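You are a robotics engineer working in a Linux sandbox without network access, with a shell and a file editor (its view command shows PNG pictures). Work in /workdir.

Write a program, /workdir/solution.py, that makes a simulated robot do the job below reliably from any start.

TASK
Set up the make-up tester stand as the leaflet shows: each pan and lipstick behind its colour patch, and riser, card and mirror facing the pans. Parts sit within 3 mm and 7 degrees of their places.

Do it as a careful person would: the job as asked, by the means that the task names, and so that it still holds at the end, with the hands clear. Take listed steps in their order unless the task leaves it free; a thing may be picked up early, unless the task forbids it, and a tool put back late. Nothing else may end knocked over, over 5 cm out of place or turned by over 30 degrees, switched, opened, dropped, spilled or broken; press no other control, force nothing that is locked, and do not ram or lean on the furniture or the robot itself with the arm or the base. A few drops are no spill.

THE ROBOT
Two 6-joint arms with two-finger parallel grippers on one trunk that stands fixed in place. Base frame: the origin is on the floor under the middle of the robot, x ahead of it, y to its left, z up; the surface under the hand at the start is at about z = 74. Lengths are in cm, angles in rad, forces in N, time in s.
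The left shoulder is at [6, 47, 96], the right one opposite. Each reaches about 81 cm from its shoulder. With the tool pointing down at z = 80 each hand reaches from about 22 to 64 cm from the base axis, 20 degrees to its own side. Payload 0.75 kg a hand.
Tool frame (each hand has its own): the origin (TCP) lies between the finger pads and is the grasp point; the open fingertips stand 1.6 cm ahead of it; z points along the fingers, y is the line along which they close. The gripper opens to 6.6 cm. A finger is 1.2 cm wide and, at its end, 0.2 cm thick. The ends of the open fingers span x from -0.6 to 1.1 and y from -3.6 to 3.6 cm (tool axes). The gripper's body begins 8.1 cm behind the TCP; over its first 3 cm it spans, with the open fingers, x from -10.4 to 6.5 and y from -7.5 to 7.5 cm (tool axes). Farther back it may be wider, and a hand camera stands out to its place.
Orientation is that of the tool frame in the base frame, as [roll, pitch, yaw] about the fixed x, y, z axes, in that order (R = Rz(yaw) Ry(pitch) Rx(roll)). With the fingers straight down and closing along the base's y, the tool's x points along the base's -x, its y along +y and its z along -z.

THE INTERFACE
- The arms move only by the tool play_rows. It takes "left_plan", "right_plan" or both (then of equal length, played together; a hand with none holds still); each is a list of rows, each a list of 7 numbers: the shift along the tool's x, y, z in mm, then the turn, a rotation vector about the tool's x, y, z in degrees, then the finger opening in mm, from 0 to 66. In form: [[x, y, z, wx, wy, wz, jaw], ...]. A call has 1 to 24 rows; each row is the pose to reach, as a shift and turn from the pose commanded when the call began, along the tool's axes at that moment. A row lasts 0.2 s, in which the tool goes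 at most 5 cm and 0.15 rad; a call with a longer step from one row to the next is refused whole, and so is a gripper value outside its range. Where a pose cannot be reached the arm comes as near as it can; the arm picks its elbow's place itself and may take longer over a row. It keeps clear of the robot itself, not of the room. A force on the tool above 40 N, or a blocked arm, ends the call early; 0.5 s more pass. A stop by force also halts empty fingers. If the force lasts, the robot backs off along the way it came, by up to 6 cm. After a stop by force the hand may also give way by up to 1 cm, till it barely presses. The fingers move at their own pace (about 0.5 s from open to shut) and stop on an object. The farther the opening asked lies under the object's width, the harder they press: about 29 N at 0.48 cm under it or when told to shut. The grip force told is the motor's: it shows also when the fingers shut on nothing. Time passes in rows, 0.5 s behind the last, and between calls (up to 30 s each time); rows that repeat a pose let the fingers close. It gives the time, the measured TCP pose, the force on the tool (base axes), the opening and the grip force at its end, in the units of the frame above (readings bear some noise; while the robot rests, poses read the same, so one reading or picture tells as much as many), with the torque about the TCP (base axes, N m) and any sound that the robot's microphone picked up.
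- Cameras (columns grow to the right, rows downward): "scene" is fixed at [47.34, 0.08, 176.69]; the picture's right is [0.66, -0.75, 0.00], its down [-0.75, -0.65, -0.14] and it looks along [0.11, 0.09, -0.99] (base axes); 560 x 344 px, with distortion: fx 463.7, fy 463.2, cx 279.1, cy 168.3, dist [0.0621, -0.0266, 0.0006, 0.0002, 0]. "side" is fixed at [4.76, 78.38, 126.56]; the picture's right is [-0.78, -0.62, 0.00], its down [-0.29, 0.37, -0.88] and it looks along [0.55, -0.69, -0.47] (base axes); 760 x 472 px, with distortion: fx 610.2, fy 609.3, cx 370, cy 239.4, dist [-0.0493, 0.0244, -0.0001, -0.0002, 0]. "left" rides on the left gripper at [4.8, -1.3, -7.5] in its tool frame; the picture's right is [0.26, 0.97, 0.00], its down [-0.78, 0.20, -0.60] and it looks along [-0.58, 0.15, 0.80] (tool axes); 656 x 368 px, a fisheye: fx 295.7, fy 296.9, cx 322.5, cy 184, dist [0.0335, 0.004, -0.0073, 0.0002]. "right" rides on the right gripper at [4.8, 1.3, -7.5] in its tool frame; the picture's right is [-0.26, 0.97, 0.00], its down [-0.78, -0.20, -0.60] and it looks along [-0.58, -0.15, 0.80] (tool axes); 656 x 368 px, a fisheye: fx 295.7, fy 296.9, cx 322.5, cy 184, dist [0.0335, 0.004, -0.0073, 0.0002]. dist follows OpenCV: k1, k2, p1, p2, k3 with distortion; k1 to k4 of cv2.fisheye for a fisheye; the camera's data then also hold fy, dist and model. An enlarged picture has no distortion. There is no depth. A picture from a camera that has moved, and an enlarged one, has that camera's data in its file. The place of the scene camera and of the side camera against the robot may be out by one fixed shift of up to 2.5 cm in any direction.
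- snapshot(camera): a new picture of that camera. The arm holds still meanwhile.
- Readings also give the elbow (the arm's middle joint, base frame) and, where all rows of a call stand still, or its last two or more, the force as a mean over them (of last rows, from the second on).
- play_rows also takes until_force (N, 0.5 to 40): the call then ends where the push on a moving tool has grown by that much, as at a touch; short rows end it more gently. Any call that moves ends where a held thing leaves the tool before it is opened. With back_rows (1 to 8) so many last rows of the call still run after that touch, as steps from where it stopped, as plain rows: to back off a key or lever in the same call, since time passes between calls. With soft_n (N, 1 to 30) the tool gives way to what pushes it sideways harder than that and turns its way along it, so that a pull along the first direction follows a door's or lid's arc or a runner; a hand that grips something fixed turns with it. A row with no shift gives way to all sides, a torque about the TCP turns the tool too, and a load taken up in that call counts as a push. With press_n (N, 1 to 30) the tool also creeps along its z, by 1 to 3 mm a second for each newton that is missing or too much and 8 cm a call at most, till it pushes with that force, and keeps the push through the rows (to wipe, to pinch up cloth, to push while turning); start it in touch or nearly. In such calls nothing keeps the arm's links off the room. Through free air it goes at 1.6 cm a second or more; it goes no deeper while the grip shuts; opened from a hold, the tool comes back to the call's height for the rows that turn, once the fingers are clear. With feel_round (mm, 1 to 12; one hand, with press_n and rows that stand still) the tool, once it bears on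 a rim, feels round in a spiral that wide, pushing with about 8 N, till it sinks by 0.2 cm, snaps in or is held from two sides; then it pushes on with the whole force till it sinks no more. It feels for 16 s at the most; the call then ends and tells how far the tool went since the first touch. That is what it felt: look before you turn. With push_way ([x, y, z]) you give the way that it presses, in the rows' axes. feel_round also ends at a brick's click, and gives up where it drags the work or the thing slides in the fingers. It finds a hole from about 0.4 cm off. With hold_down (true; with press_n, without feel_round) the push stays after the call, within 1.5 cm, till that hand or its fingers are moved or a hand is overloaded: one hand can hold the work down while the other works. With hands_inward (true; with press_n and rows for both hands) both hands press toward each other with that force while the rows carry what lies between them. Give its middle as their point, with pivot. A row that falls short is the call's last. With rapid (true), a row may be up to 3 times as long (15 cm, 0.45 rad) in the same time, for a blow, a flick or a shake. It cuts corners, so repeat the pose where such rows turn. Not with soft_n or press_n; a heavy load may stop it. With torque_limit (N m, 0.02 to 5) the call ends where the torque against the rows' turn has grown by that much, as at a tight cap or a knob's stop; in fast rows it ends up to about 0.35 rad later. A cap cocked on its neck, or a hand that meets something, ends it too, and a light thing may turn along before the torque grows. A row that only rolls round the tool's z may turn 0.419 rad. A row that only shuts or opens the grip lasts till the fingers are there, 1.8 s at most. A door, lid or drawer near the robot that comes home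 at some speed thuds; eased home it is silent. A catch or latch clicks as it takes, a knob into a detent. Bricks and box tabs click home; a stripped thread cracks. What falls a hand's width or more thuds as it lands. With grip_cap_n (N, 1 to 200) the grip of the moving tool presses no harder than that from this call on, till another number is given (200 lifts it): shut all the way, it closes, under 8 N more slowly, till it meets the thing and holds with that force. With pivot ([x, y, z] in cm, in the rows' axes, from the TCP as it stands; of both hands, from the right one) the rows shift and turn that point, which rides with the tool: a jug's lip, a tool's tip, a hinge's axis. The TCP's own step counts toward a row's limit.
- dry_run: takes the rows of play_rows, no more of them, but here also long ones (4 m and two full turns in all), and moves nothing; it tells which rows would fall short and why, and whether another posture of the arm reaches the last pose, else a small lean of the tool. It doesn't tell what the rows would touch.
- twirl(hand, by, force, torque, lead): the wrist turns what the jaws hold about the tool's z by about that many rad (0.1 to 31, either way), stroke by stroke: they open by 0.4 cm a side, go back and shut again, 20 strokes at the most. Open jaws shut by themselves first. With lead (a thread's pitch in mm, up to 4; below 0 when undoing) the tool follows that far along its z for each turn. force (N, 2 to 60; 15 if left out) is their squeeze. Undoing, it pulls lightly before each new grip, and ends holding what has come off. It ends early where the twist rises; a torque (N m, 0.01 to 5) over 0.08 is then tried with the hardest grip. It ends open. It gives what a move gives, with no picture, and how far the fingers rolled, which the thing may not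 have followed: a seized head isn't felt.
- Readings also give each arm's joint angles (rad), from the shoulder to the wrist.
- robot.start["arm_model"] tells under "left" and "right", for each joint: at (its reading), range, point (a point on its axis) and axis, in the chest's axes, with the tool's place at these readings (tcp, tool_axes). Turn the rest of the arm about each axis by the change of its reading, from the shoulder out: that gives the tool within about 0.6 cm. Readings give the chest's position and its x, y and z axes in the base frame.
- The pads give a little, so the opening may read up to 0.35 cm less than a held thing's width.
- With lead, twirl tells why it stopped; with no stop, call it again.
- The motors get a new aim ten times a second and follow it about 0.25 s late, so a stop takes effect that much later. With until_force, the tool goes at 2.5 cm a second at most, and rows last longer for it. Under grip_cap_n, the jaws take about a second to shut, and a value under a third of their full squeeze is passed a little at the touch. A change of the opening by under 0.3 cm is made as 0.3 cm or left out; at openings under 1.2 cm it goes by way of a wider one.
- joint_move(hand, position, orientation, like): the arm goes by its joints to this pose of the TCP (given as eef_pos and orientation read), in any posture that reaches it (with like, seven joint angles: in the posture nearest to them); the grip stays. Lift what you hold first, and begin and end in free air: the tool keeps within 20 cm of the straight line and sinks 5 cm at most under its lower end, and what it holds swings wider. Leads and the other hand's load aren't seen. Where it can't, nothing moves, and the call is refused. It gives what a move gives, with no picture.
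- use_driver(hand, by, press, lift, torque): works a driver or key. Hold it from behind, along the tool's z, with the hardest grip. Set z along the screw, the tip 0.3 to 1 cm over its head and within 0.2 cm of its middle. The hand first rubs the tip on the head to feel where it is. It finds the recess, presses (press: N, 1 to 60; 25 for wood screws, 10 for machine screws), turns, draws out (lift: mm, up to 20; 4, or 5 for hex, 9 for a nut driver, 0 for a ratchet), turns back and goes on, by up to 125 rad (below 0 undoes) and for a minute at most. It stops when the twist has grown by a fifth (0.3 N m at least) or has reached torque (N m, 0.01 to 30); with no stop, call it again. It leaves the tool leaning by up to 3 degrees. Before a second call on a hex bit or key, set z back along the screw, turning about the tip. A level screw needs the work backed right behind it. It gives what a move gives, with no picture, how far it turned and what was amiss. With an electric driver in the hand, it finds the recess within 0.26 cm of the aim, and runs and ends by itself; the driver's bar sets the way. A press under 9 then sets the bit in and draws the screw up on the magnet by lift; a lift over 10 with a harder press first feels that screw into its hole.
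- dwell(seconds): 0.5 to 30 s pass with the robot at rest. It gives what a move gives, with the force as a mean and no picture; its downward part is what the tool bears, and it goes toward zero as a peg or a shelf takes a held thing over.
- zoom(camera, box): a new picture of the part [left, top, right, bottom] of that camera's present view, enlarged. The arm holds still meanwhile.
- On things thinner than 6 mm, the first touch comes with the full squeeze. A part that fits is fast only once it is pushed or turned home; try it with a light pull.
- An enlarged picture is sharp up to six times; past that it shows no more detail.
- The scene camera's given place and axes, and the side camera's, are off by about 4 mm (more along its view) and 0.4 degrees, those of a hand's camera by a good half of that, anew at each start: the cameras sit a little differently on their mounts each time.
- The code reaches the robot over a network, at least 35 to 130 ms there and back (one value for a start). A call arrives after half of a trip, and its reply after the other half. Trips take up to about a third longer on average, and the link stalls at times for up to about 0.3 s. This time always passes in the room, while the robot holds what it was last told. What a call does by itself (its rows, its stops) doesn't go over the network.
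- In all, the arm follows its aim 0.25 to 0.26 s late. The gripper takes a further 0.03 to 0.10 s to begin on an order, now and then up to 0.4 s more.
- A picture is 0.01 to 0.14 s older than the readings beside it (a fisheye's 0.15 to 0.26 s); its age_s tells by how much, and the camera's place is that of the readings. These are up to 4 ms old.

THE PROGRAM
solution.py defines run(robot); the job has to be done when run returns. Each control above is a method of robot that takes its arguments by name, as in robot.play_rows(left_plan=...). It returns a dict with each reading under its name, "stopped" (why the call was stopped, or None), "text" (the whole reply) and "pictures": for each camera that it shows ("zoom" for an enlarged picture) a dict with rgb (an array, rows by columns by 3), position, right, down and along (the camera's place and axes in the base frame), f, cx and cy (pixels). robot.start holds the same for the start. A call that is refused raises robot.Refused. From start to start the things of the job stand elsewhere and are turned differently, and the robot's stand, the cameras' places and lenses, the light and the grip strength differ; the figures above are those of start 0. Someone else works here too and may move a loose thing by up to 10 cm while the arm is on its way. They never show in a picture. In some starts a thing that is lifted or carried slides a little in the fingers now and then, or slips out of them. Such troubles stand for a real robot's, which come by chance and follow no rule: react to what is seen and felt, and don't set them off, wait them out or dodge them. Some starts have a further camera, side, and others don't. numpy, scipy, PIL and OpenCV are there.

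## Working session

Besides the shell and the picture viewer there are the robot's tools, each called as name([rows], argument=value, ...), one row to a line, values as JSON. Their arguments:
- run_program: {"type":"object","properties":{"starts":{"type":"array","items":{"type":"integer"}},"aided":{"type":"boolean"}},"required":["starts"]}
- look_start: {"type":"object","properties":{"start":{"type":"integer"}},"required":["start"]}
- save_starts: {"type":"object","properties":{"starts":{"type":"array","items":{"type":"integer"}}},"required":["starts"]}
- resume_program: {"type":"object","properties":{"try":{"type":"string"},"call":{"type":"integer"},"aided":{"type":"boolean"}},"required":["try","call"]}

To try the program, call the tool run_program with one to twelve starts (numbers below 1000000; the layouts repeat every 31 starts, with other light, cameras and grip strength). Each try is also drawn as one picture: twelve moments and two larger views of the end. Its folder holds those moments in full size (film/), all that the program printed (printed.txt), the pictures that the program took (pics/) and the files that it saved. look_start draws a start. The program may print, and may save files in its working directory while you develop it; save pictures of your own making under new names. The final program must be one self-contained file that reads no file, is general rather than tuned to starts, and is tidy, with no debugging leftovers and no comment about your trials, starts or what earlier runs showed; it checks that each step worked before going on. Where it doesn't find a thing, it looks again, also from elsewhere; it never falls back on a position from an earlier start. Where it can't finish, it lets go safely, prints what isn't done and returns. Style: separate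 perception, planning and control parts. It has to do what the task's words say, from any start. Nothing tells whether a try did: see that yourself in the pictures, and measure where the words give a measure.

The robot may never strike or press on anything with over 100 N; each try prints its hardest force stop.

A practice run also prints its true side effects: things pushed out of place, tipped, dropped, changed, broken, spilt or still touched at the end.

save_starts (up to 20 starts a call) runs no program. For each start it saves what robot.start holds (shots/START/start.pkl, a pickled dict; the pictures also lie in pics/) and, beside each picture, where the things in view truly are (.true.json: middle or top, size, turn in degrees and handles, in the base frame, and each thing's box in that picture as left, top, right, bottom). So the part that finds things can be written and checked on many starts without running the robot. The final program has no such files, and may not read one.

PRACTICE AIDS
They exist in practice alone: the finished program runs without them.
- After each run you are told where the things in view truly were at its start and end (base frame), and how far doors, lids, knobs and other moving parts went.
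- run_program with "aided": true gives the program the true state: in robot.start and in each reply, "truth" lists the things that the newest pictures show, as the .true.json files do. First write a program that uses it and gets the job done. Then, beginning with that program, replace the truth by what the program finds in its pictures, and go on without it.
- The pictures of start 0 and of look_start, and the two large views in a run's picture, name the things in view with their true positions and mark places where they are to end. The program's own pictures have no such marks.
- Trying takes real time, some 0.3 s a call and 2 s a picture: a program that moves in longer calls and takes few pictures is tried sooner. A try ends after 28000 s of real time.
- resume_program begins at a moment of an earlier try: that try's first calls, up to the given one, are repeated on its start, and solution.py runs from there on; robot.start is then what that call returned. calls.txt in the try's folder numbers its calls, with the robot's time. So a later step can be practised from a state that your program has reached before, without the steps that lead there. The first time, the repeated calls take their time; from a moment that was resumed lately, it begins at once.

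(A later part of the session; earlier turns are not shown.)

run_program(starts=[132,133,134,135,136,137,138,139,140,141,142,143])

```text
start 132: the program ran to its end; ended at 1055 s after 563 calls; force stops 0; side effects: none; picture: runs/039_start132/film.png
truly, at the start (base frame, cm): white tester base middle [55.6, 11.2, 76.1], turned -95.0 degrees; black lipstick riser middle [40.8, 13.4, 75.4], turned -73.0 degrees; blue eyeshadow pan middle [41.8, 31.9, 74.7], turned -68.0 degrees; grey eyeshadow pan middle [40.9, 37.1, 74.7], turned -114.0 degrees; brown eyeshadow pan middle [50.4, 28.7, 74.7], turned -91.0 degrees; pink eyeshadow pan middle [46.0, 40.1, 74.7], turned -117.0 degrees; orange eyeshadow pan middle [48.9, 34.5, 74.7], turned -98.0 degrees; green eyeshadow pan middle [51.4, 40.8, 74.7], turned -108.0 degrees; gold eyeshadow pan middle [55.9, 33.4, 74.7], turned -92.0 degrees; purple eyeshadow pan middle [60.2, 42.6, 74.7], turned -119.0 degrees; orange tester lipstick middle [39.0, 1.0, 77.7], turned -65.0 degrees; purple tester lipstick middle [39.3, -7.2, 77.7], turned -132.0 degrees; red tester lipstick middle [50.1, -7.0, 77.7], turned 34.0 degrees; pink tester lipstick middle [48.4, -14.9, 77.7], turned -115.0 degrees; big blusher brush middle [58.6, -8.4, 80.9], turned -98.0 degrees; slim eyeshadow brush middle [58.0, -12.9, 80.7], turned -98.0 degrees
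truly, at the end (base frame, cm): white tester base middle [55.6, 11.2, 76.1], turned -95.0 degrees; black lipstick riser middle [59.4, 14.4, 77.0], turned -95.0 degrees; blue eyeshadow pan middle [54.6, 12.8, 75.8], turned 85.0 degrees; grey eyeshadow pan middle [50.9, 21.2, 75.8], turned -94.0 degrees; brown eyeshadow pan middle [49.8, 9.2, 75.8], turned -95.0 degrees; pink eyeshadow pan middle [55.4, 20.7, 75.8], turned -95.0 degrees; orange eyeshadow pan middle [50.2, 13.2, 75.8], turned 85.0 degrees; green eyeshadow pan middle [54.3, 8.8, 75.8], turned -6.0 degrees; gold eyeshadow pan middle [50.5, 17.2, 75.8], turned 175.0 degrees; purple eyeshadow pan middle [55.0, 16.7, 75.8], turned -95.0 degrees; orange tester lipstick middle [59.3, 12.4, 80.6], turned -5.0 degrees; purple tester lipstick middle [58.9, 8.4, 80.6], turned -95.0 degrees; red tester lipstick middle [59.9, 20.4, 80.6], turned 85.0 degrees; pink tester lipstick middle [59.6, 16.4, 80.6], turned 85.0 degrees; big blusher brush middle [50.2, 4.9, 82.1], turned -22.0 degrees; slim eyeshadow brush middle [52.5, 1.1, 81.9], turned -96.0 degrees
563 calls 1372s cpu 187 {'zoom': 330, 'nzoom': 189, 'play_rows': 663, 'nplay_rows': 374} Trouble: the fingers missed the purple pan. | All parts are in place.

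start 133: the program ran to its end; ended at 1110 s after 567 calls; force stops 0; side effects: none; picture: runs/039_start133/film.png
truly, at the start (base frame, cm): white tester base middle [56.8, 13.0, 76.1], turned -91.0 degrees; black lipstick riser middle [41.2, 16.1, 75.4], turned -72.0 degrees; blue eyeshadow pan middle [39.8, 32.4, 74.7], turned -93.0 degrees; grey eyeshadow pan middle [51.5, 45.5, 74.7], turned -96.0 degrees; brown eyeshadow pan middle [45.3, 29.6, 74.7], turned -71.0 degrees; pink eyeshadow pan middle [40.1, 38.7, 74.7], turned -64.0 degrees; orange eyeshadow pan middle [51.4, 29.3, 74.7], turned -116.0 degrees; green eyeshadow pan middle [57.1, 32.8, 74.7], turned -76.0 degrees; gold eyeshadow pan middle [62.6, 29.8, 74.7], turned -85.0 degrees; purple eyeshadow pan middle [60.2, 43.4, 74.7], turned -176.0 degrees; orange tester lipstick middle [41.8, 0.9, 77.7], turned 14.0 degrees; purple tester lipstick middle [41.9, -13.7, 77.7], turned 34.0 degrees; red tester lipstick middle [62.2, -7.2, 77.7], turned -111.0 degrees; pink tester lipstick middle [50.4, -11.6, 77.7], turned -88.0 degrees; big blusher brush middle [56.4, -9.8, 80.9], turned -89.0 degrees; slim eyeshadow brush middle [56.5, -14.3, 80.7], turned -89.0 degrees
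truly, at the end (base frame, cm): white tester base middle [56.8, 13.0, 76.1], turned -91.0 degrees; black lipstick riser middle [60.4, 16.4, 77.0], turned -91.0 degrees; blue eyeshadow pan middle [55.7, 14.5, 75.8], turned 89.0 degrees; grey eyeshadow pan middle [51.4, 22.6, 75.8], turned 88.0 degrees; brown eyeshadow pan middle [51.2, 10.6, 75.8], turned 89.0 degrees; pink eyeshadow pan middle [55.9, 22.5, 75.8], turned 90.0 degrees; orange eyeshadow pan middle [51.2, 14.6, 75.8], turned 89.0 degrees; green eyeshadow pan middle [55.6, 10.5, 75.8], turned -1.0 degrees; gold eyeshadow pan middle [51.4, 18.6, 75.8], turned 180.0 degrees; purple eyeshadow pan middle [55.9, 18.5, 75.8], turned 89.0 degrees; orange tester lipstick middle [60.4, 14.4, 80.6], turned 89.0 degrees; purple tester lipstick middle [60.3, 10.4, 80.6], turned 89.0 degrees; red tester lipstick middle [60.5, 22.4, 80.6], turned -91.0 degrees; pink tester lipstick middle [60.4, 18.4, 80.6], turned -91.0 degrees; big blusher brush middle [51.9, 6.2, 82.1], turned -29.0 degrees; slim eyeshadow brush middle [54.5, 2.7, 81.9], turned -41.0 degrees
567 calls 1439s cpu 197 {'zoom': 320, 'nzoom': 188, 'play_rows': 729, 'nplay_rows': 379} Trouble: the big brush has slid in the fingers. | All parts are in place.

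start 134: the program ran to its end; ended at 980 s after 542 calls; force stops 0; side effects: none; picture: runs/039_start134/film.png
truly, at the start (base frame, cm): white tester base middle [53.6, 12.9, 76.1], turned -93.0 degrees; black lipstick riser middle [39.1, 15.4, 75.4], turned -88.0 degrees; blue eyeshadow pan middle [39.7, 27.0, 74.7], turned -115.0 degrees; grey eyeshadow pan middle [42.8, 38.7, 74.7], turned -101.0 degrees; brown eyeshadow pan middle [50.9, 28.8, 74.7], turned -70.0 degrees; pink eyeshadow pan middle [59.1, 43.3, 74.7], turned -107.0 degrees; orange eyeshadow pan middle [44.9, 30.5, 74.7], turned -73.0 degrees; green eyeshadow pan middle [51.4, 40.1, 74.7], turned -110.0 degrees; gold eyeshadow pan middle [57.9, 36.4, 74.7], turned -78.0 degrees; purple eyeshadow pan middle [57.5, 30.8, 74.7], turned -119.0 degrees; orange tester lipstick middle [42.1, -2.0, 77.7], turned -84.0 degrees; purple tester lipstick middle [38.3, -8.3, 77.7], turned -94.0 degrees; red tester lipstick middle [39.4, 3.2, 77.7], turned 59.0 degrees; pink tester lipstick middle [47.3, -6.7, 77.7], turned -115.0 degrees; big blusher brush middle [53.5, -5.9, 80.9], turned -91.0 degrees; slim eyeshadow brush middle [53.4, -10.3, 80.7], turned -91.0 degrees
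truly, at the end (base frame, cm): white tester base middle [53.4, 13.0, 76.1], turned -93.0 degrees; black lipstick riser middle [57.1, 16.3, 77.0], turned -93.0 degrees; blue eyeshadow pan middle [52.4, 14.5, 75.8], turned -92.0 degrees; grey eyeshadow pan middle [48.2, 22.8, 75.8], turned 87.0 degrees; brown eyeshadow pan middle [47.7, 10.7, 75.8], turned -3.0 degrees; pink eyeshadow pan middle [52.8, 22.5, 75.8], turned 177.0 degrees; orange eyeshadow pan middle [47.8, 14.7, 75.8], turned 87.0 degrees; green eyeshadow pan middle [52.2, 10.5, 75.8], turned -3.0 degrees; gold eyeshadow pan middle [48.0, 18.8, 75.8], turned 178.0 degrees; purple eyeshadow pan middle [52.5, 18.5, 75.8], turned 177.0 degrees; orange tester lipstick middle [57.0, 14.3, 80.6], turned -93.0 degrees; purple tester lipstick middle [56.8, 10.2, 80.6], turned -3.0 degrees; red tester lipstick middle [57.4, 22.2, 80.6], turned 87.0 degrees; pink tester lipstick middle [57.2, 18.2, 80.6], turned -93.0 degrees; big blusher brush middle [48.3, 6.5, 82.1], turned -39.0 degrees; slim eyeshadow brush middle [50.7, 2.8, 81.9], turned -56.0 degrees
542 calls 1320s cpu 180 {'zoom': 317, 'nzoom': 183, 'play_rows': 636, 'nplay_rows': 359} All parts are in place.

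start 135: the program ran to its end; ended at 1000 s after 541 calls; force stops 0; side effects: none; picture: runs/039_start135/film.png
truly, at the start (base frame, cm): white tester base middle [49.8, 12.5, 76.1], turned -99.0 degrees; black lipstick riser middle [34.6, 14.5, 75.4], turned -83.0 degrees; blue eyeshadow pan middle [34.1, 30.2, 74.7], turned -82.0 degrees; grey eyeshadow pan middle [35.2, 38.5, 74.7], turned -86.0 degrees; brown eyeshadow pan middle [45.7, 32.7, 74.7], turned -51.0 degrees; pink eyeshadow pan middle [53.4, 43.3, 74.7], turned -62.0 degrees; orange eyeshadow pan middle [53.1, 30.3, 74.7], turned -95.0 degrees; green eyeshadow pan middle [38.7, 30.0, 74.7], turned -90.0 degrees; gold eyeshadow pan middle [58.8, 29.4, 74.7], turned -91.0 degrees; purple eyeshadow pan middle [58.0, 36.2, 74.7], turned -108.0 degrees; orange tester lipstick middle [36.1, 3.0, 77.7], turned -112.0 degrees; purple tester lipstick middle [35.5, -8.2, 77.7], turned -125.0 degrees; red tester lipstick middle [40.0, -8.4, 77.7], turned -97.0 degrees; pink tester lipstick middle [34.1, -1.8, 77.7], turned 154.0 degrees; big blusher brush middle [53.7, -9.5, 80.9], turned -107.0 degrees; slim eyeshadow brush middle [52.3, -13.8, 80.7], turned -107.0 degrees
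truly, at the end (base frame, cm): white tester base middle [49.8, 12.5, 76.1], turned -99.0 degrees; black lipstick riser middle [53.7, 15.4, 77.0], turned -99.0 degrees; blue eyeshadow pan middle [48.9, 14.2, 75.8], turned 81.0 degrees; grey eyeshadow pan middle [45.7, 22.7, 75.8], turned -99.0 degrees; brown eyeshadow pan middle [43.8, 10.9, 75.8], turned 171.0 degrees; pink eyeshadow pan middle [50.1, 22.0, 75.8], turned 171.0 degrees; orange eyeshadow pan middle [44.5, 14.9, 75.8], turned -99.0 degrees; green eyeshadow pan middle [48.2, 10.2, 75.8], turned -99.0 degrees; gold eyeshadow pan middle [45.1, 18.8, 75.8], turned 171.0 degrees; purple eyeshadow pan middle [49.6, 18.1, 75.8], turned 171.0 degrees; orange tester lipstick middle [53.4, 13.4, 80.6], turned -10.0 degrees; purple tester lipstick middle [52.8, 9.5, 80.6], turned -100.0 degrees; red tester lipstick middle [54.7, 21.3, 80.6], turned -9.0 degrees; pink tester lipstick middle [54.1, 17.3, 80.6], turned -99.0 degrees; big blusher brush middle [44.0, 6.5, 82.1], turned -81.0 degrees; slim eyeshadow brush middle [46.0, 2.6, 81.9], turned -9.0 degrees
541 calls 1294s cpu 162 {'zoom': 315, 'nzoom': 182, 'play_rows': 627, 'nplay_rows': 359} Trouble: the card has slid in the fingers. | All parts are in place.

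start 136: the program ran to its end; ended at 9429 s after 4819 calls; force stops 0; side effects: none; picture: runs/039_start136/film.png
truly, at the start (base frame, cm): white tester base middle [50.1, 14.3, 76.1], turned -95.0 degrees; black lipstick riser middle [34.0, 17.5, 75.4], turned -86.0 degrees; blue eyeshadow pan middle [34.8, 31.3, 74.7], turned -70.0 degrees; grey eyeshadow pan middle [38.5, 39.9, 74.7], turned -177.0 degrees; brown eyeshadow pan middle [43.7, 32.2, 74.7], turned -100.0 degrees; pink eyeshadow pan middle [45.4, 38.0, 74.7], turned -73.0 degrees; orange eyeshadow pan middle [52.4, 30.4, 74.7], turned 54.0 degrees; green eyeshadow pan middle [51.7, 39.8, 74.7], turned -66.0 degrees; gold eyeshadow pan middle [57.7, 30.9, 74.7], turned -102.0 degrees; purple eyeshadow pan middle [57.4, 39.5, 74.7], turned -93.0 degrees; orange tester lipstick middle [36.0, -6.3, 77.7], turned -96.0 degrees; purple tester lipstick middle [39.6, -2.8, 77.7], turned -91.0 degrees; red tester lipstick middle [52.0, -2.7, 77.7], turned -115.0 degrees; pink tester lipstick middle [40.6, -12.1, 77.7], turned -97.0 degrees; big blusher brush middle [52.2, -10.3, 80.9], turned -106.0 degrees; slim eyeshadow brush middle [50.9, -14.6, 80.7], turned -106.0 degrees
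truly, at the end (base frame, cm): white tester base middle [50.6, 14.2, 76.1], turned -96.0 degrees; black lipstick riser middle [55.8, 19.5, 77.6], turned 84.0 degrees; blue eyeshadow pan middle [49.6, 15.8, 75.8], turned -6.0 degrees; grey eyeshadow pan middle [46.0, 24.2, 75.8], turned 174.0 degrees; brown eyeshadow pan middle [44.7, 12.3, 75.8], turned 84.0 degrees; pink eyeshadow pan middle [50.5, 23.7, 75.8], turned -96.0 degrees; orange eyeshadow pan middle [45.1, 16.3, 75.8], turned 174.0 degrees; green eyeshadow pan middle [49.2, 11.8, 75.8], turned 84.0 degrees; gold eyeshadow pan middle [45.6, 20.3, 75.8], turned 174.0 degrees; purple eyeshadow pan middle [50.1, 19.8, 75.8], turned -95.0 degrees; orange tester lipstick middle [40.6, -6.2, 77.7], turned -104.0 degrees; purple tester lipstick middle [51.5, 12.3, 79.3], turned -5.0 degrees; red tester lipstick middle [55.6, 12.4, 79.4], turned 94.0 degrees; pink tester lipstick middle [52.1, 31.5, 77.7], turned 22.0 degrees; big blusher brush middle [45.1, 8.0, 82.1], turned -24.0 degrees; slim eyeshadow brush middle [47.3, 4.2, 81.9], turned -60.0 degrees
4819 calls 12277s cpu 2360 {'zoom': 2482, 'nzoom': 1369, 'play_rows': 7265, 'nplay_rows': 3450} Trouble: the riser is not where it was. | Trouble: the purple lipstick did not go in. | Trouble: the purple lipstick did not go in. | Trouble: the purple lipstick did not go in. | Trouble: the purple lipstick did not go in. | Trouble: the purple lipstick did not go in. | Trouble: the orange lipstick did not go in. | Trouble: the orange lipstick did not go in. | Not in place: purple lipstick, orange lipstick, rose lipstick, red lipstick.

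start 137: the program ran to its end; ended at 936 s after 500 calls; force stops 0; side effects: none; picture: runs/039_start137/film.png
truly, at the start (base frame, cm): white tester base middle [51.6, 15.3, 76.1], turned -91.0 degrees; black lipstick riser middle [38.4, 17.5, 75.4], turned -80.0 degrees; blue eyeshadow pan middle [34.5, 32.3, 74.7], turned -95.0 degrees; grey eyeshadow pan middle [36.4, 42.7, 74.7], turned -107.0 degrees; brown eyeshadow pan middle [39.9, 33.2, 74.7], turned -63.0 degrees; pink eyeshadow pan middle [41.7, 42.5, 74.7], turned -100.0 degrees; orange eyeshadow pan middle [46.4, 32.6, 74.7], turned -123.0 degrees; green eyeshadow pan middle [46.9, 40.6, 74.7], turned -72.0 degrees; gold eyeshadow pan middle [55.1, 30.9, 74.7], turned -87.0 degrees; purple eyeshadow pan middle [57.6, 35.7, 74.7], turned -86.0 degrees; orange tester lipstick middle [36.4, -1.6, 77.7], turned -113.0 degrees; purple tester lipstick middle [38.1, -8.5, 77.7], turned 152.0 degrees; red tester lipstick middle [42.3, -4.9, 77.7], turned -84.0 degrees; pink tester lipstick middle [37.6, -13.3, 77.7], turned 93.0 degrees; big blusher brush middle [49.5, -8.8, 80.9], turned -92.0 degrees; slim eyeshadow brush middle [49.3, -13.3, 80.7], turned -92.0 degrees
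truly, at the end (base frame, cm): white tester base middle [51.5, 15.3, 76.1], turned -91.0 degrees; black lipstick riser middle [55.1, 18.8, 77.0], turned -91.0 degrees; blue eyeshadow pan middle [50.5, 16.8, 75.8], turned 90.0 degrees; grey eyeshadow pan middle [46.0, 24.9, 75.8], turned 90.0 degrees; brown eyeshadow pan middle [45.9, 12.9, 75.8], turned 89.0 degrees; pink eyeshadow pan middle [50.6, 24.8, 75.8], turned -90.0 degrees; orange eyeshadow pan middle [45.9, 16.9, 75.8], turned 90.0 degrees; green eyeshadow pan middle [50.4, 12.8, 75.8], turned -1.0 degrees; gold eyeshadow pan middle [46.0, 20.8, 75.8], turned 89.0 degrees; purple eyeshadow pan middle [50.5, 20.8, 75.8], turned -91.0 degrees; orange tester lipstick middle [55.0, 16.8, 80.6], turned -91.0 degrees; purple tester lipstick middle [55.0, 12.8, 80.6], turned 179.0 degrees; red tester lipstick middle [55.2, 24.8, 80.6], turned -1.0 degrees; pink tester lipstick middle [55.1, 20.7, 80.6], turned 179.0 degrees; big blusher brush middle [46.7, 8.6, 82.1], turned -36.0 degrees; slim eyeshadow brush middle [49.2, 5.1, 81.9], turned -37.0 degrees
500 calls 1247s cpu 159 {'zoom': 294, 'nzoom': 171, 'play_rows': 627, 'nplay_rows': 329} All parts are in place.

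start 138: the program ran to its end; ended at 911 s after 482 calls; force stops 0; side effects: none; picture: runs/039_start138/film.png
truly, at the start (base frame, cm): white tester base middle [48.9, 19.1, 76.1], turned -92.0 degrees; black lipstick riser middle [35.4, 19.0, 75.4], turned -95.0 degrees; blue eyeshadow pan middle [34.2, 33.6, 74.7], turned -81.0 degrees; grey eyeshadow pan middle [38.4, 47.2, 74.7], turned 50.0 degrees; brown eyeshadow pan middle [46.0, 36.5, 74.7], turned -48.0 degrees; pink eyeshadow pan middle [39.1, 41.2, 74.7], turned -118.0 degrees; orange eyeshadow pan middle [51.4, 35.3, 74.7], turned -102.0 degrees; green eyeshadow pan middle [47.9, 44.0, 74.7], turned -171.0 degrees; gold eyeshadow pan middle [56.7, 37.5, 74.7], turned -108.0 degrees; purple eyeshadow pan middle [57.1, 45.0, 74.7], turned -114.0 degrees; orange tester lipstick middle [37.3, 2.4, 77.7], turned -114.0 degrees; purple tester lipstick middle [41.6, -12.9, 77.7], turned -120.0 degrees; red tester lipstick middle [43.4, 1.4, 77.7], turned -94.0 degrees; pink tester lipstick middle [41.9, -4.1, 77.7], turned -91.0 degrees; big blusher brush middle [50.9, -0.9, 80.9], turned -76.0 degrees; slim eyeshadow brush middle [52.0, -5.3, 80.7], turned -76.0 degrees
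truly, at the end (base frame, cm): white tester base middle [48.9, 19.1, 76.1], turned -92.0 degrees; black lipstick riser middle [52.5, 22.5, 77.0], turned -92.0 degrees; blue eyeshadow pan middle [47.9, 20.7, 75.8], turned 88.0 degrees; grey eyeshadow pan middle [43.7, 28.8, 75.8], turned -92.0 degrees; brown eyeshadow pan middle [43.2, 16.9, 75.8], turned -2.0 degrees; pink eyeshadow pan middle [48.2, 28.7, 75.8], turned -92.0 degrees; orange eyeshadow pan middle [43.4, 20.9, 75.8], turned 178.0 degrees; green eyeshadow pan middle [47.7, 16.7, 75.8], turned 88.0 degrees; gold eyeshadow pan middle [43.5, 24.9, 75.8], turned 178.0 degrees; purple eyeshadow pan middle [48.1, 24.6, 75.8], turned 178.0 degrees; orange tester lipstick middle [52.5, 20.5, 80.6], turned -2.0 degrees; purple tester lipstick middle [52.3, 16.5, 80.6], turned -93.0 degrees; red tester lipstick middle [52.8, 28.4, 80.6], turned -93.0 degrees; pink tester lipstick middle [52.7, 24.4, 80.6], turned -92.0 degrees; big blusher brush middle [43.8, 12.6, 82.1], turned -125.0 degrees; slim eyeshadow brush middle [46.3, 9.0, 81.9], turned -23.0 degrees
482 calls 1234s cpu 165 {'zoom': 287, 'nzoom': 170, 'play_rows': 608, 'nplay_rows': 312} Trouble: the mirror has slid in the fingers. | All parts are in place.

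start 139: the program ran to its end; ended at 977 s after 490 calls; force stops 0; side effects: none; picture: runs/039_start139/film.png
truly, at the start (base frame, cm): white tester base middle [55.7, 13.5, 76.1], turned -83.0 degrees; black lipstick riser middle [38.7, 15.3, 75.4], turned -91.0 degrees; blue eyeshadow pan middle [41.0, 27.9, 74.7], turned -76.0 degrees; grey eyeshadow pan middle [43.5, 40.2, 74.7], turned -94.0 degrees; brown eyeshadow pan middle [43.9, 33.1, 74.7], turned -77.0 degrees; pink eyeshadow pan middle [48.7, 40.3, 74.7], turned 84.0 degrees; orange eyeshadow pan middle [53.9, 30.8, 74.7], turned 119.0 degrees; green eyeshadow pan middle [55.7, 36.1, 74.7], turned 22.0 degrees; gold eyeshadow pan middle [59.0, 31.4, 74.7], turned -92.0 degrees; purple eyeshadow pan middle [63.5, 34.4, 74.7], turned -87.0 degrees; orange tester lipstick middle [39.3, -1.9, 77.7], turned -82.0 degrees; purple tester lipstick middle [43.0, -13.5, 77.7], turned -104.0 degrees; red tester lipstick middle [43.1, 2.4, 77.7], turned -119.0 degrees; pink tester lipstick middle [44.0, -8.7, 77.7], turned -119.0 degrees; big blusher brush middle [53.7, -5.3, 80.9], turned -73.0 degrees; slim eyeshadow brush middle [55.0, -9.6, 80.7], turned -73.0 degrees
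truly, at the end (base frame, cm): white tester base middle [55.7, 13.5, 76.1], turned -83.0 degrees; black lipstick riser middle [58.7, 17.3, 77.0], turned -83.0 degrees; blue eyeshadow pan middle [54.4, 14.8, 75.8], turned 97.0 degrees; grey eyeshadow pan middle [48.9, 22.3, 75.8], turned 97.0 degrees; brown eyeshadow pan middle [50.4, 10.4, 75.8], turned 97.0 degrees; pink eyeshadow pan middle [53.5, 22.8, 75.8], turned 97.0 degrees; orange eyeshadow pan middle [49.9, 14.3, 75.8], turned 97.0 degrees; green eyeshadow pan middle [54.9, 10.9, 75.8], turned 97.0 degrees; gold eyeshadow pan middle [49.5, 18.3, 75.8], turned -173.0 degrees; purple eyeshadow pan middle [54.0, 18.8, 75.8], turned -173.0 degrees; orange tester lipstick middle [59.0, 15.3, 80.6], turned -83.0 degrees; purple tester lipstick middle [59.5, 11.4, 80.6], turned 7.0 degrees; red tester lipstick middle [58.0, 23.3, 80.6], turned -84.0 degrees; pink tester lipstick middle [58.5, 19.3, 80.6], turned -83.0 degrees; big blusher brush middle [51.7, 6.2, 82.1], turned -29.0 degrees; slim eyeshadow brush middle [54.7, 3.0, 81.9], turned -98.0 degrees
490 calls 1269s cpu 169 {'zoom': 290, 'nzoom': 169, 'play_rows': 622, 'nplay_rows': 321} All parts are in place.

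start 140: the program ran to its end; ended at 1104 s after 579 calls; force stops 0; side effects: none; picture: runs/039_start140/film.png
truly, at the start (base frame, cm): white tester base middle [56.2, 11.4, 76.1], turned -88.0 degrees; black lipstick riser middle [41.4, 8.6, 75.4], turned 107.0 degrees; blue eyeshadow pan middle [47.4, 27.4, 74.7], turned -90.0 degrees; grey eyeshadow pan middle [53.4, 44.4, 74.7], turned -69.0 degrees; brown eyeshadow pan middle [53.3, 27.3, 74.7], turned -88.0 degrees; pink eyeshadow pan middle [40.9, 28.3, 74.7], turned -116.0 degrees; orange eyeshadow pan middle [52.5, 33.8, 74.7], turned -92.0 degrees; green eyeshadow pan middle [47.0, 33.6, 74.7], turned -80.0 degrees; gold eyeshadow pan middle [59.2, 32.2, 74.7], turned 123.0 degrees; purple eyeshadow pan middle [62.7, 37.5, 74.7], turned -62.0 degrees; orange tester lipstick middle [43.2, -4.8, 77.7], turned -84.0 degrees; purple tester lipstick middle [42.9, -16.7, 77.7], turned -74.0 degrees; red tester lipstick middle [52.1, -6.5, 77.7], turned -87.0 degrees; pink tester lipstick middle [49.1, -14.5, 77.7], turned -84.0 degrees; big blusher brush middle [57.0, -10.2, 80.9], turned -86.0 degrees; slim eyeshadow brush middle [57.3, -14.7, 80.7], turned -86.0 degrees
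truly, at the end (base frame, cm): white tester base middle [56.2, 11.5, 76.1], turned -88.0 degrees; black lipstick riser middle [59.6, 15.0, 77.0], turned -88.0 degrees; blue eyeshadow pan middle [55.0, 12.9, 75.8], turned -178.0 degrees; grey eyeshadow pan middle [50.3, 20.8, 75.8], turned -178.0 degrees; brown eyeshadow pan middle [50.7, 8.7, 75.8], turned -88.0 degrees; pink eyeshadow pan middle [54.8, 20.9, 75.8], turned 92.0 degrees; orange eyeshadow pan middle [50.6, 12.7, 75.8], turned 92.0 degrees; green eyeshadow pan middle [55.2, 8.9, 75.8], turned 2.0 degrees; gold eyeshadow pan middle [50.4, 16.8, 75.8], turned 92.0 degrees; purple eyeshadow pan middle [54.9, 16.9, 75.8], turned -88.0 degrees; orange tester lipstick middle [59.7, 13.1, 80.6], turned 2.0 degrees; purple tester lipstick middle [59.8, 9.0, 80.6], turned 2.0 degrees; red tester lipstick middle [59.4, 21.0, 80.6], turned 92.0 degrees; pink tester lipstick middle [59.6, 17.0, 80.6], turned 2.0 degrees; big blusher brush middle [51.7, 4.5, 82.1], turned -34.0 degrees; slim eyeshadow brush middle [54.4, 1.1, 81.9], turned -88.0 degrees
579 calls 1366s cpu 176 {'zoom': 324, 'nzoom': 188, 'play_rows': 679, 'nplay_rows': 391} All parts are in place.

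start 141: the program ran to its end; ended at 1045 s after 530 calls; force stops 0; side effects: none; picture: runs/039_start141/film.png
truly, at the start (base frame, cm): white tester base middle [55.9, 14.1, 76.1], turned -91.0 degrees; black lipstick riser middle [41.2, 13.7, 75.4], turned -96.0 degrees; blue eyeshadow pan middle [39.9, 30.2, 74.7], turned -109.0 degrees; grey eyeshadow pan middle [54.9, 44.9, 74.7], turned -103.0 degrees; brown eyeshadow pan middle [48.0, 30.9, 74.7], turned -99.0 degrees; pink eyeshadow pan middle [48.4, 37.9, 74.7], turned -66.0 degrees; orange eyeshadow pan middle [54.9, 30.4, 74.7], turned -104.0 degrees; green eyeshadow pan middle [42.4, 35.7, 74.7], turned -109.0 degrees; gold eyeshadow pan middle [62.8, 29.7, 74.7], turned -100.0 degrees; purple eyeshadow pan middle [60.1, 38.6, 74.7], turned 71.0 degrees; orange tester lipstick middle [40.6, -6.5, 77.7], turned -77.0 degrees; purple tester lipstick middle [56.4, -3.1, 77.7], turned 26.0 degrees; red tester lipstick middle [44.6, -0.3, 77.7], turned -108.0 degrees; pink tester lipstick middle [61.7, -8.9, 77.7], turned -69.0 degrees; big blusher brush middle [54.7, -8.8, 80.9], turned -91.0 degrees; slim eyeshadow brush middle [54.7, -13.3, 80.7], turned -91.0 degrees
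truly, at the end (base frame, cm): white tester base middle [55.8, 14.1, 76.1], turned -91.0 degrees; black lipstick riser middle [59.3, 17.6, 77.0], turned -91.0 degrees; blue eyeshadow pan middle [54.7, 15.7, 75.8], turned -91.0 degrees; grey eyeshadow pan middle [50.3, 23.7, 75.8], turned 179.0 degrees; brown eyeshadow pan middle [50.1, 11.7, 75.8], turned -1.0 degrees; pink eyeshadow pan middle [54.8, 23.7, 75.8], turned 89.0 degrees; orange eyeshadow pan middle [50.2, 15.7, 75.8], turned 179.0 degrees; green eyeshadow pan middle [54.6, 11.7, 75.8], turned -1.0 degrees; gold eyeshadow pan middle [50.2, 19.7, 75.8], turned 179.0 degrees; purple eyeshadow pan middle [54.8, 19.6, 75.8], turned -1.0 degrees; orange tester lipstick middle [59.2, 15.6, 80.6], turned -1.0 degrees; purple tester lipstick middle [59.2, 11.6, 80.6], turned 89.0 degrees; red tester lipstick middle [59.4, 23.6, 80.6], turned -91.0 degrees; pink tester lipstick middle [59.3, 19.6, 80.6], turned -91.0 degrees; big blusher brush middle [50.8, 7.4, 82.1], turned -55.0 degrees; slim eyeshadow brush middle [53.4, 3.8, 81.9], turned -36.0 degrees
530 calls 1349s cpu 193 {'zoom': 299, 'nzoom': 179, 'play_rows': 645, 'nplay_rows': 351} Trouble: the rose lipstick is not turned as it was. | All parts are in place.

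start 142: the program ran to its end; ended at 964 s after 509 calls; force stops 0; side effects: none; picture: runs/039_start142/film.png
truly, at the start (base frame, cm): white tester base middle [51.2, 11.9, 76.1], turned -86.0 degrees; black lipstick riser middle [37.7, 20.6, 75.4], turned -84.0 degrees; blue eyeshadow pan middle [37.6, 32.3, 74.7], turned -90.0 degrees; grey eyeshadow pan middle [44.4, 45.6, 74.7], turned -154.0 degrees; brown eyeshadow pan middle [43.3, 28.4, 74.7], turned 173.0 degrees; pink eyeshadow pan middle [44.1, 33.6, 74.7], turned 73.0 degrees; orange eyeshadow pan middle [49.3, 31.7, 74.7], turned -105.0 degrees; green eyeshadow pan middle [37.9, 38.3, 74.7], turned -51.0 degrees; gold eyeshadow pan middle [56.4, 32.2, 74.7], turned -113.0 degrees; purple eyeshadow pan middle [48.6, 39.7, 74.7], turned -97.0 degrees; orange tester lipstick middle [37.0, -1.5, 77.7], turned -101.0 degrees; purple tester lipstick middle [42.4, -16.9, 77.7], turned -107.0 degrees; red tester lipstick middle [34.5, 4.8, 77.7], turned -83.0 degrees; pink tester lipstick middle [39.2, -6.4, 77.7], turned -70.0 degrees; big blusher brush middle [49.4, -5.3, 80.9], turned -77.0 degrees; slim eyeshadow brush middle [50.4, -9.6, 80.7], turned -77.0 degrees
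truly, at the end (base frame, cm): white tester base middle [51.2, 11.9, 76.1], turned -86.0 degrees; black lipstick riser middle [54.4, 15.6, 77.0], turned -86.0 degrees; blue eyeshadow pan middle [50.0, 13.3, 75.8], turned 94.0 degrees; grey eyeshadow pan middle [44.9, 20.9, 75.8], turned 4.0 degrees; brown eyeshadow pan middle [45.8, 8.9, 75.8], turned -176.0 degrees; pink eyeshadow pan middle [49.4, 21.3, 75.8], turned -85.0 degrees; orange eyeshadow pan middle [45.5, 12.9, 75.8], turned 94.0 degrees; green eyeshadow pan middle [50.2, 9.3, 75.8], turned 94.0 degrees; gold eyeshadow pan middle [45.2, 17.0, 75.8], turned -175.0 degrees; purple eyeshadow pan middle [49.7, 17.3, 75.8], turned -86.0 degrees; orange tester lipstick middle [54.6, 13.6, 80.6], turned -86.0 degrees; purple tester lipstick middle [54.8, 9.6, 80.6], turned 4.0 degrees; red tester lipstick middle [54.0, 21.5, 80.6], turned 4.0 degrees; pink tester lipstick middle [54.2, 17.6, 80.6], turned 4.0 degrees; big blusher brush middle [46.9, 4.7, 82.1], turned -14.0 degrees; slim eyeshadow brush middle [49.7, 1.3, 81.9], turned 3.0 degrees
509 calls 1280s cpu 171 {'zoom': 299, 'nzoom': 173, 'play_rows': 606, 'nplay_rows': 336} All parts are in place.

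start 143: the program ran to its end; ended at 1021 s after 525 calls; force stops 0; side effects: none; picture: runs/039_start143/film.png
truly, at the start (base frame, cm): white tester base middle [56.2, 15.4, 76.1], turned -91.0 degrees; black lipstick riser middle [40.6, 19.4, 75.4], turned -86.0 degrees; blue eyeshadow pan middle [44.1, 33.0, 74.7], turned 154.0 degrees; grey eyeshadow pan middle [44.0, 41.1, 74.7], turned -122.0 degrees; brown eyeshadow pan middle [50.2, 33.2, 74.7], turned 25.0 degrees; pink eyeshadow pan middle [53.7, 42.9, 74.7], turned -171.0 degrees; orange eyeshadow pan middle [57.5, 31.4, 74.7], turned -100.0 degrees; green eyeshadow pan middle [52.3, 38.0, 74.7], turned -86.0 degrees; gold eyeshadow pan middle [62.2, 32.4, 74.7], turned -97.0 degrees; purple eyeshadow pan middle [62.1, 40.8, 74.7], turned -100.0 degrees; orange tester lipstick middle [52.3, -5.4, 77.7], turned -62.0 degrees; purple tester lipstick middle [43.1, -5.2, 77.7], turned -122.0 degrees; red tester lipstick middle [45.6, -0.8, 77.7], turned -102.0 degrees; pink tester lipstick middle [49.2, -11.9, 77.7], turned 99.0 degrees; big blusher brush middle [58.9, -5.1, 80.9], turned -96.0 degrees; slim eyeshadow brush middle [58.4, -9.6, 80.7], turned -96.0 degrees
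truly, at the end (base frame, cm): white tester base middle [56.2, 15.4, 76.1], turned -91.0 degrees; black lipstick riser middle [59.7, 18.8, 77.0], turned -91.0 degrees; blue eyeshadow pan middle [55.1, 16.9, 75.8], turned 179.0 degrees; grey eyeshadow pan middle [50.8, 25.0, 75.8], turned 89.0 degrees; brown eyeshadow pan middle [50.5, 13.0, 75.8], turned -91.0 degrees; pink eyeshadow pan middle [55.3, 24.9, 75.8], turned -1.0 degrees; orange eyeshadow pan middle [50.6, 17.0, 75.8], turned 179.0 degrees; green eyeshadow pan middle [55.1, 12.9, 75.8], turned -1.0 degrees; gold eyeshadow pan middle [50.7, 21.0, 75.8], turned 179.0 degrees; purple eyeshadow pan middle [55.2, 20.9, 75.8], turned 179.0 degrees; orange tester lipstick middle [59.7, 16.8, 80.6], turned -1.0 degrees; purple tester lipstick middle [59.7, 12.8, 80.6], turned -91.0 degrees; red tester lipstick middle [59.8, 24.8, 80.6], turned -91.0 degrees; pink tester lipstick middle [59.8, 20.8, 80.6], turned 89.0 degrees; big blusher brush middle [51.2, 8.7, 82.1], turned -72.0 degrees; slim eyeshadow brush middle [53.8, 5.2, 81.9], turned -128.0 degrees
525 calls 1339s cpu 180 {'zoom': 303, 'nzoom': 175, 'play_rows': 651, 'nplay_rows': 350} All parts are in place.
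```

```bash
cd /workdir; sed -n '/== riser/,/== card/p' runs/039_start136/log.txt | cut -c1-170 | head -70; grep -c . runs/039_start136/log.txt; grep Trouble runs/039_start136/log.txt | sort | uniq -c | sort -rn; du -sh runs/039_start136
```

```text
== riser call 201
  look 205 l 0.16cm 0.3d base:0.7/0.9/673 1.8s
riser cost 0.34 [('left', 10, 0.0, 3.4), ('left', 10, 0.0, 3.4)] 2
  look 207 l 0.07cm 0.1d base:0.8/0.9/381 riser:0.0/0.4/156 mirror:0.2/0.7/52 2.6s
  found 207 riser(36.0,11.3,91) 6.0s
  found 207 riser(36.0,11.3,91) 5.9s
Trouble: the riser is not where it was.
  look 210 l 0.11cm 0.2d base:0.7/0.9/757 3.0s
riser cost 0.47 [('left', 15, 0.0, 3.4), ('left', 15, 0.0, 3.4)] 2
  look 213 l 0.03cm 0.3d base:0.9/0.9/267 0.7s
  look 215 l 0.07cm 0.2d base:0.9/0.9/156 0.3s
  look 223 l 0.15cm 0.5d base:0.8/0.7/155 leaflet:0.2/0.6/39 mirror:0.3/0.8/123 0.7s
  look 224 r 0.16cm 0.3d base:0.8/0.5/143 1.3s
  part [223, 224] 0.29/0.82/357 [ 0.04 -0.03 -0.1 ] [ 0.  -0.1 -0.1]
  look 228 l 0.07cm 0.4d base:0.7/0.8/135 leaflet:0.0/1.0/36 orangeP:0.1/0.1/63 goldP:0.5/0.2/55 card:0.3/0.3/137 0.7s
  look 229 r 0.13cm 0.2d base:0.8/0.6/98 0.8s
  part [228, 229] 0.32/0.82/348 [-0.   -0.01  0.05] [ 0.4 -0.2 -0.2]
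   miss [0.11 0.01 1.25] [ 0.3 -0.6 -0.2]
   sunk [0.   0.   0.25] [0.22 0.13 0.72] [ 0.5 -0.2 -0.3]
   sunk [-0.24 -0.18  0.25] [0.16 0.1  0.73] [ 0.8 -0.3 -0.4]
   sunk [-0.33 -0.35  0.25] [ 0.06 -0.09  0.75] [ 0.8 -0.5 -0. ]
   sunk [-0.1  -0.3   0.25] [0.09 0.06 0.74] [ 0.8 -0.5  0. ]
   sunk [ 0.03 -0.17  0.25] [0.19 0.1  0.71] [ 0.8 -0.1  0.2]
   sunk [-0.19 -0.06  0.25] [0.12 0.11 0.7 ] [ 0.4 -0.2 -0.1]
   sunk [-0.46 -0.12  0.25] [-0.11  0.12  0.72] [ 0.6 -0.2 -0.3]
  look 238 l 0.04cm 0.1d base:0.9/0.7/105 leaflet:0.1/0.5/49 slim brush:0.3/0.6/35 2.2s
  look 239 r 0.18cm 0.2d base:0.8/0.6/145 2.1s
  part [238, 239] 0.28/0.81/370 [ 0.   -0.    0.04] [ 0.3 -0.3 -0.1]
  look 243 l 0.01cm 0.2d base:0.9/0.5/134 leaflet:0.0/0.6/35 0.7s
  look 244 r 0.09cm 0.1d base:0.8/0.6/103 0.8s
  part [243, 244] 0.30/0.80/356 [ 0.02 -0.02 -0.01] [ 0.1  0.5 -0.2]
   miss [0.16 0.01 1.31] [ 0.2  0.3 -0.4]
  look 249 l 0.02cm 0.0d base:0.6/0.7/143 leaflet:0.0/1.0/37 orangeP:0.1/0.2/61 goldP:0.5/0.2/57 card:0.3/0.3/138 1.1s
  look 250 r 0.10cm 0.1d base:0.8/0.7/102 0.5s
  part [249, 250] 0.31/0.82/356 [-0.03 -0.02 -0.01] [ 0.2 -0.1 -0.2]
   miss [-0.05 -0.04  1.26] [ 0. -0.  0.]
   sunk [0.   0.   0.25] [ 0.04 -0.06  0.6 ] [ 0.1  0.1 -0.1]
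   sunk [-0.06  0.02  0.25] [-0.    0.15  0.62] [ 0.2 -0.1  0.1]
   sunk [-0.14 -0.31  0.25] [-0.08 -0.13  0.63] [ 0.4 -0.1  0.1]
   sunk [ 0.09 -0.32  0.25] [-0.   -0.13  0.62] [ 0.1 -0.   0.5]
   sunk [ 0.26 -0.08  0.25] [0.14 0.   0.61] [ 0.2  0.2 -0.1]
   sunk [0.09 0.11 0.25] [0.16 0.06 0.62] [ 0.3  0.1 -0.1]
   sunk [-0.27  0.07  0.25] [0.21 0.11 0.47] [ 0.4 -0.5  0.1]
   sunk [ 0.13  0.06 -0.15] [0.21 0.12 0.46] [ 0.4 -0.3  0.1]
  look 260 l 0.03cm 0.1d base:0.9/0.5/142 leaflet:0.0/0.6/38 2.4s
  look 261 r 0.13cm 0.1d base:0.9/0.6/127 0.7s
  part [260, 261] 0.21/0.83/346 [ 0.07 -0.01  0.17] [-0.3  2.9 -0.1]
  look 265 l 0.03cm 0.1d base:0.7/0.7/136 leaflet:0.0/1.0/37 orangeP:0.1/0.1/62 goldP:0.5/0.2/56 card:0.3/0.3/137 1.5s
  look 266 r 0.07cm 0.0d base:0.9/0.6/103 1.4s
  part [265, 266] 0.31/0.83/351 [-0.09 -0.01  0.01] [ 0.3  2.4 -0.1]
   miss [-0.1   0.06  1.33] [ 0.4  2.5 -0.1]
  look 271 l 0.01cm 0.1d base:0.6/0.7/134 leaflet:0.0/1.0/33 holder:0.4/0.3/88 orangeP:0.1/0.2/67 goldP:0.5/0.2/54 card:0.2/0.3/146 2.8s
  look 272 r 0.06cm 0.0d base:0.8/0.6/99 0.5s
  part [271, 272] 0.30/0.83/358 [-0.03 -0.01 -0.03] [ 0.3  0.3 -0.1]
   miss [ 0.03 -0.02  1.19] [-0.3 -0.  -0. ]
   sunk [0.   0.   0.25] [0.06 0.14 0.65] [ 0.2 -0.1  0.2]
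   sunk [-0.08 -0.18  0.25] [0.03 0.1  0.65] [ 0.5 -0.2  0.3]
   sunk [-0.19 -0.46  0.25] [-0.13 -0.2   0.64] [ 0.6 -0.1  0.2]
   sunk [ 0.08 -0.4   0.25] [-0.03 -0.23  0.64] [ 0.3 -0.2  0.4]
   sunk [ 0.29 -0.07  0.25] [0.21 0.03 0.63] [0.3 0.1 0.2]
   sunk [0.04 0.1  0.25] [0.2  0.08 0.64] [ 0.3 -0.2  0.1]
   sunk [-0.36  0.04  0.25] [-0.01 -0.07  0.33] [ 0.1 -0.4 -0.3]
   sunk [-0.01 -0.04 -0.15] [0.09 0.19 0.29] [ 0.6 -0.2  0.1]
  look 283 l 0.07cm 0.1d base:0.8/0.8/436 1.5s
  look 284 r 0.08cm 0.0d base:0.9/0.9/74 riser:0.2/0.7/251 0.6s
  part [283, 284] 0.33/0.84/386 [ 0.01  0.05 -0.  ] [ 1.2  0.  -0. ]
   left riser [0.01 0.17 0.03] [0.8 0.7 0.4] 0.33 0.84 / 0.33 0.84
== card call 284
4075
     19 Trouble: no way was found for the red lipstick.
     15 Trouble: the rose lipstick did not go in.
     15 Trouble: the orange lipstick did not go in.
      8 Trouble: the purple lipstick did not go in.
      6 Trouble: the red lipstick did not go in.
      1 Trouble: the riser is not where it was.
      1 Trouble: the purple lipstick is not where it was.
      1 Trouble: the purple lipstick is not turned as it was.
1.7G	runs/039_start136
```

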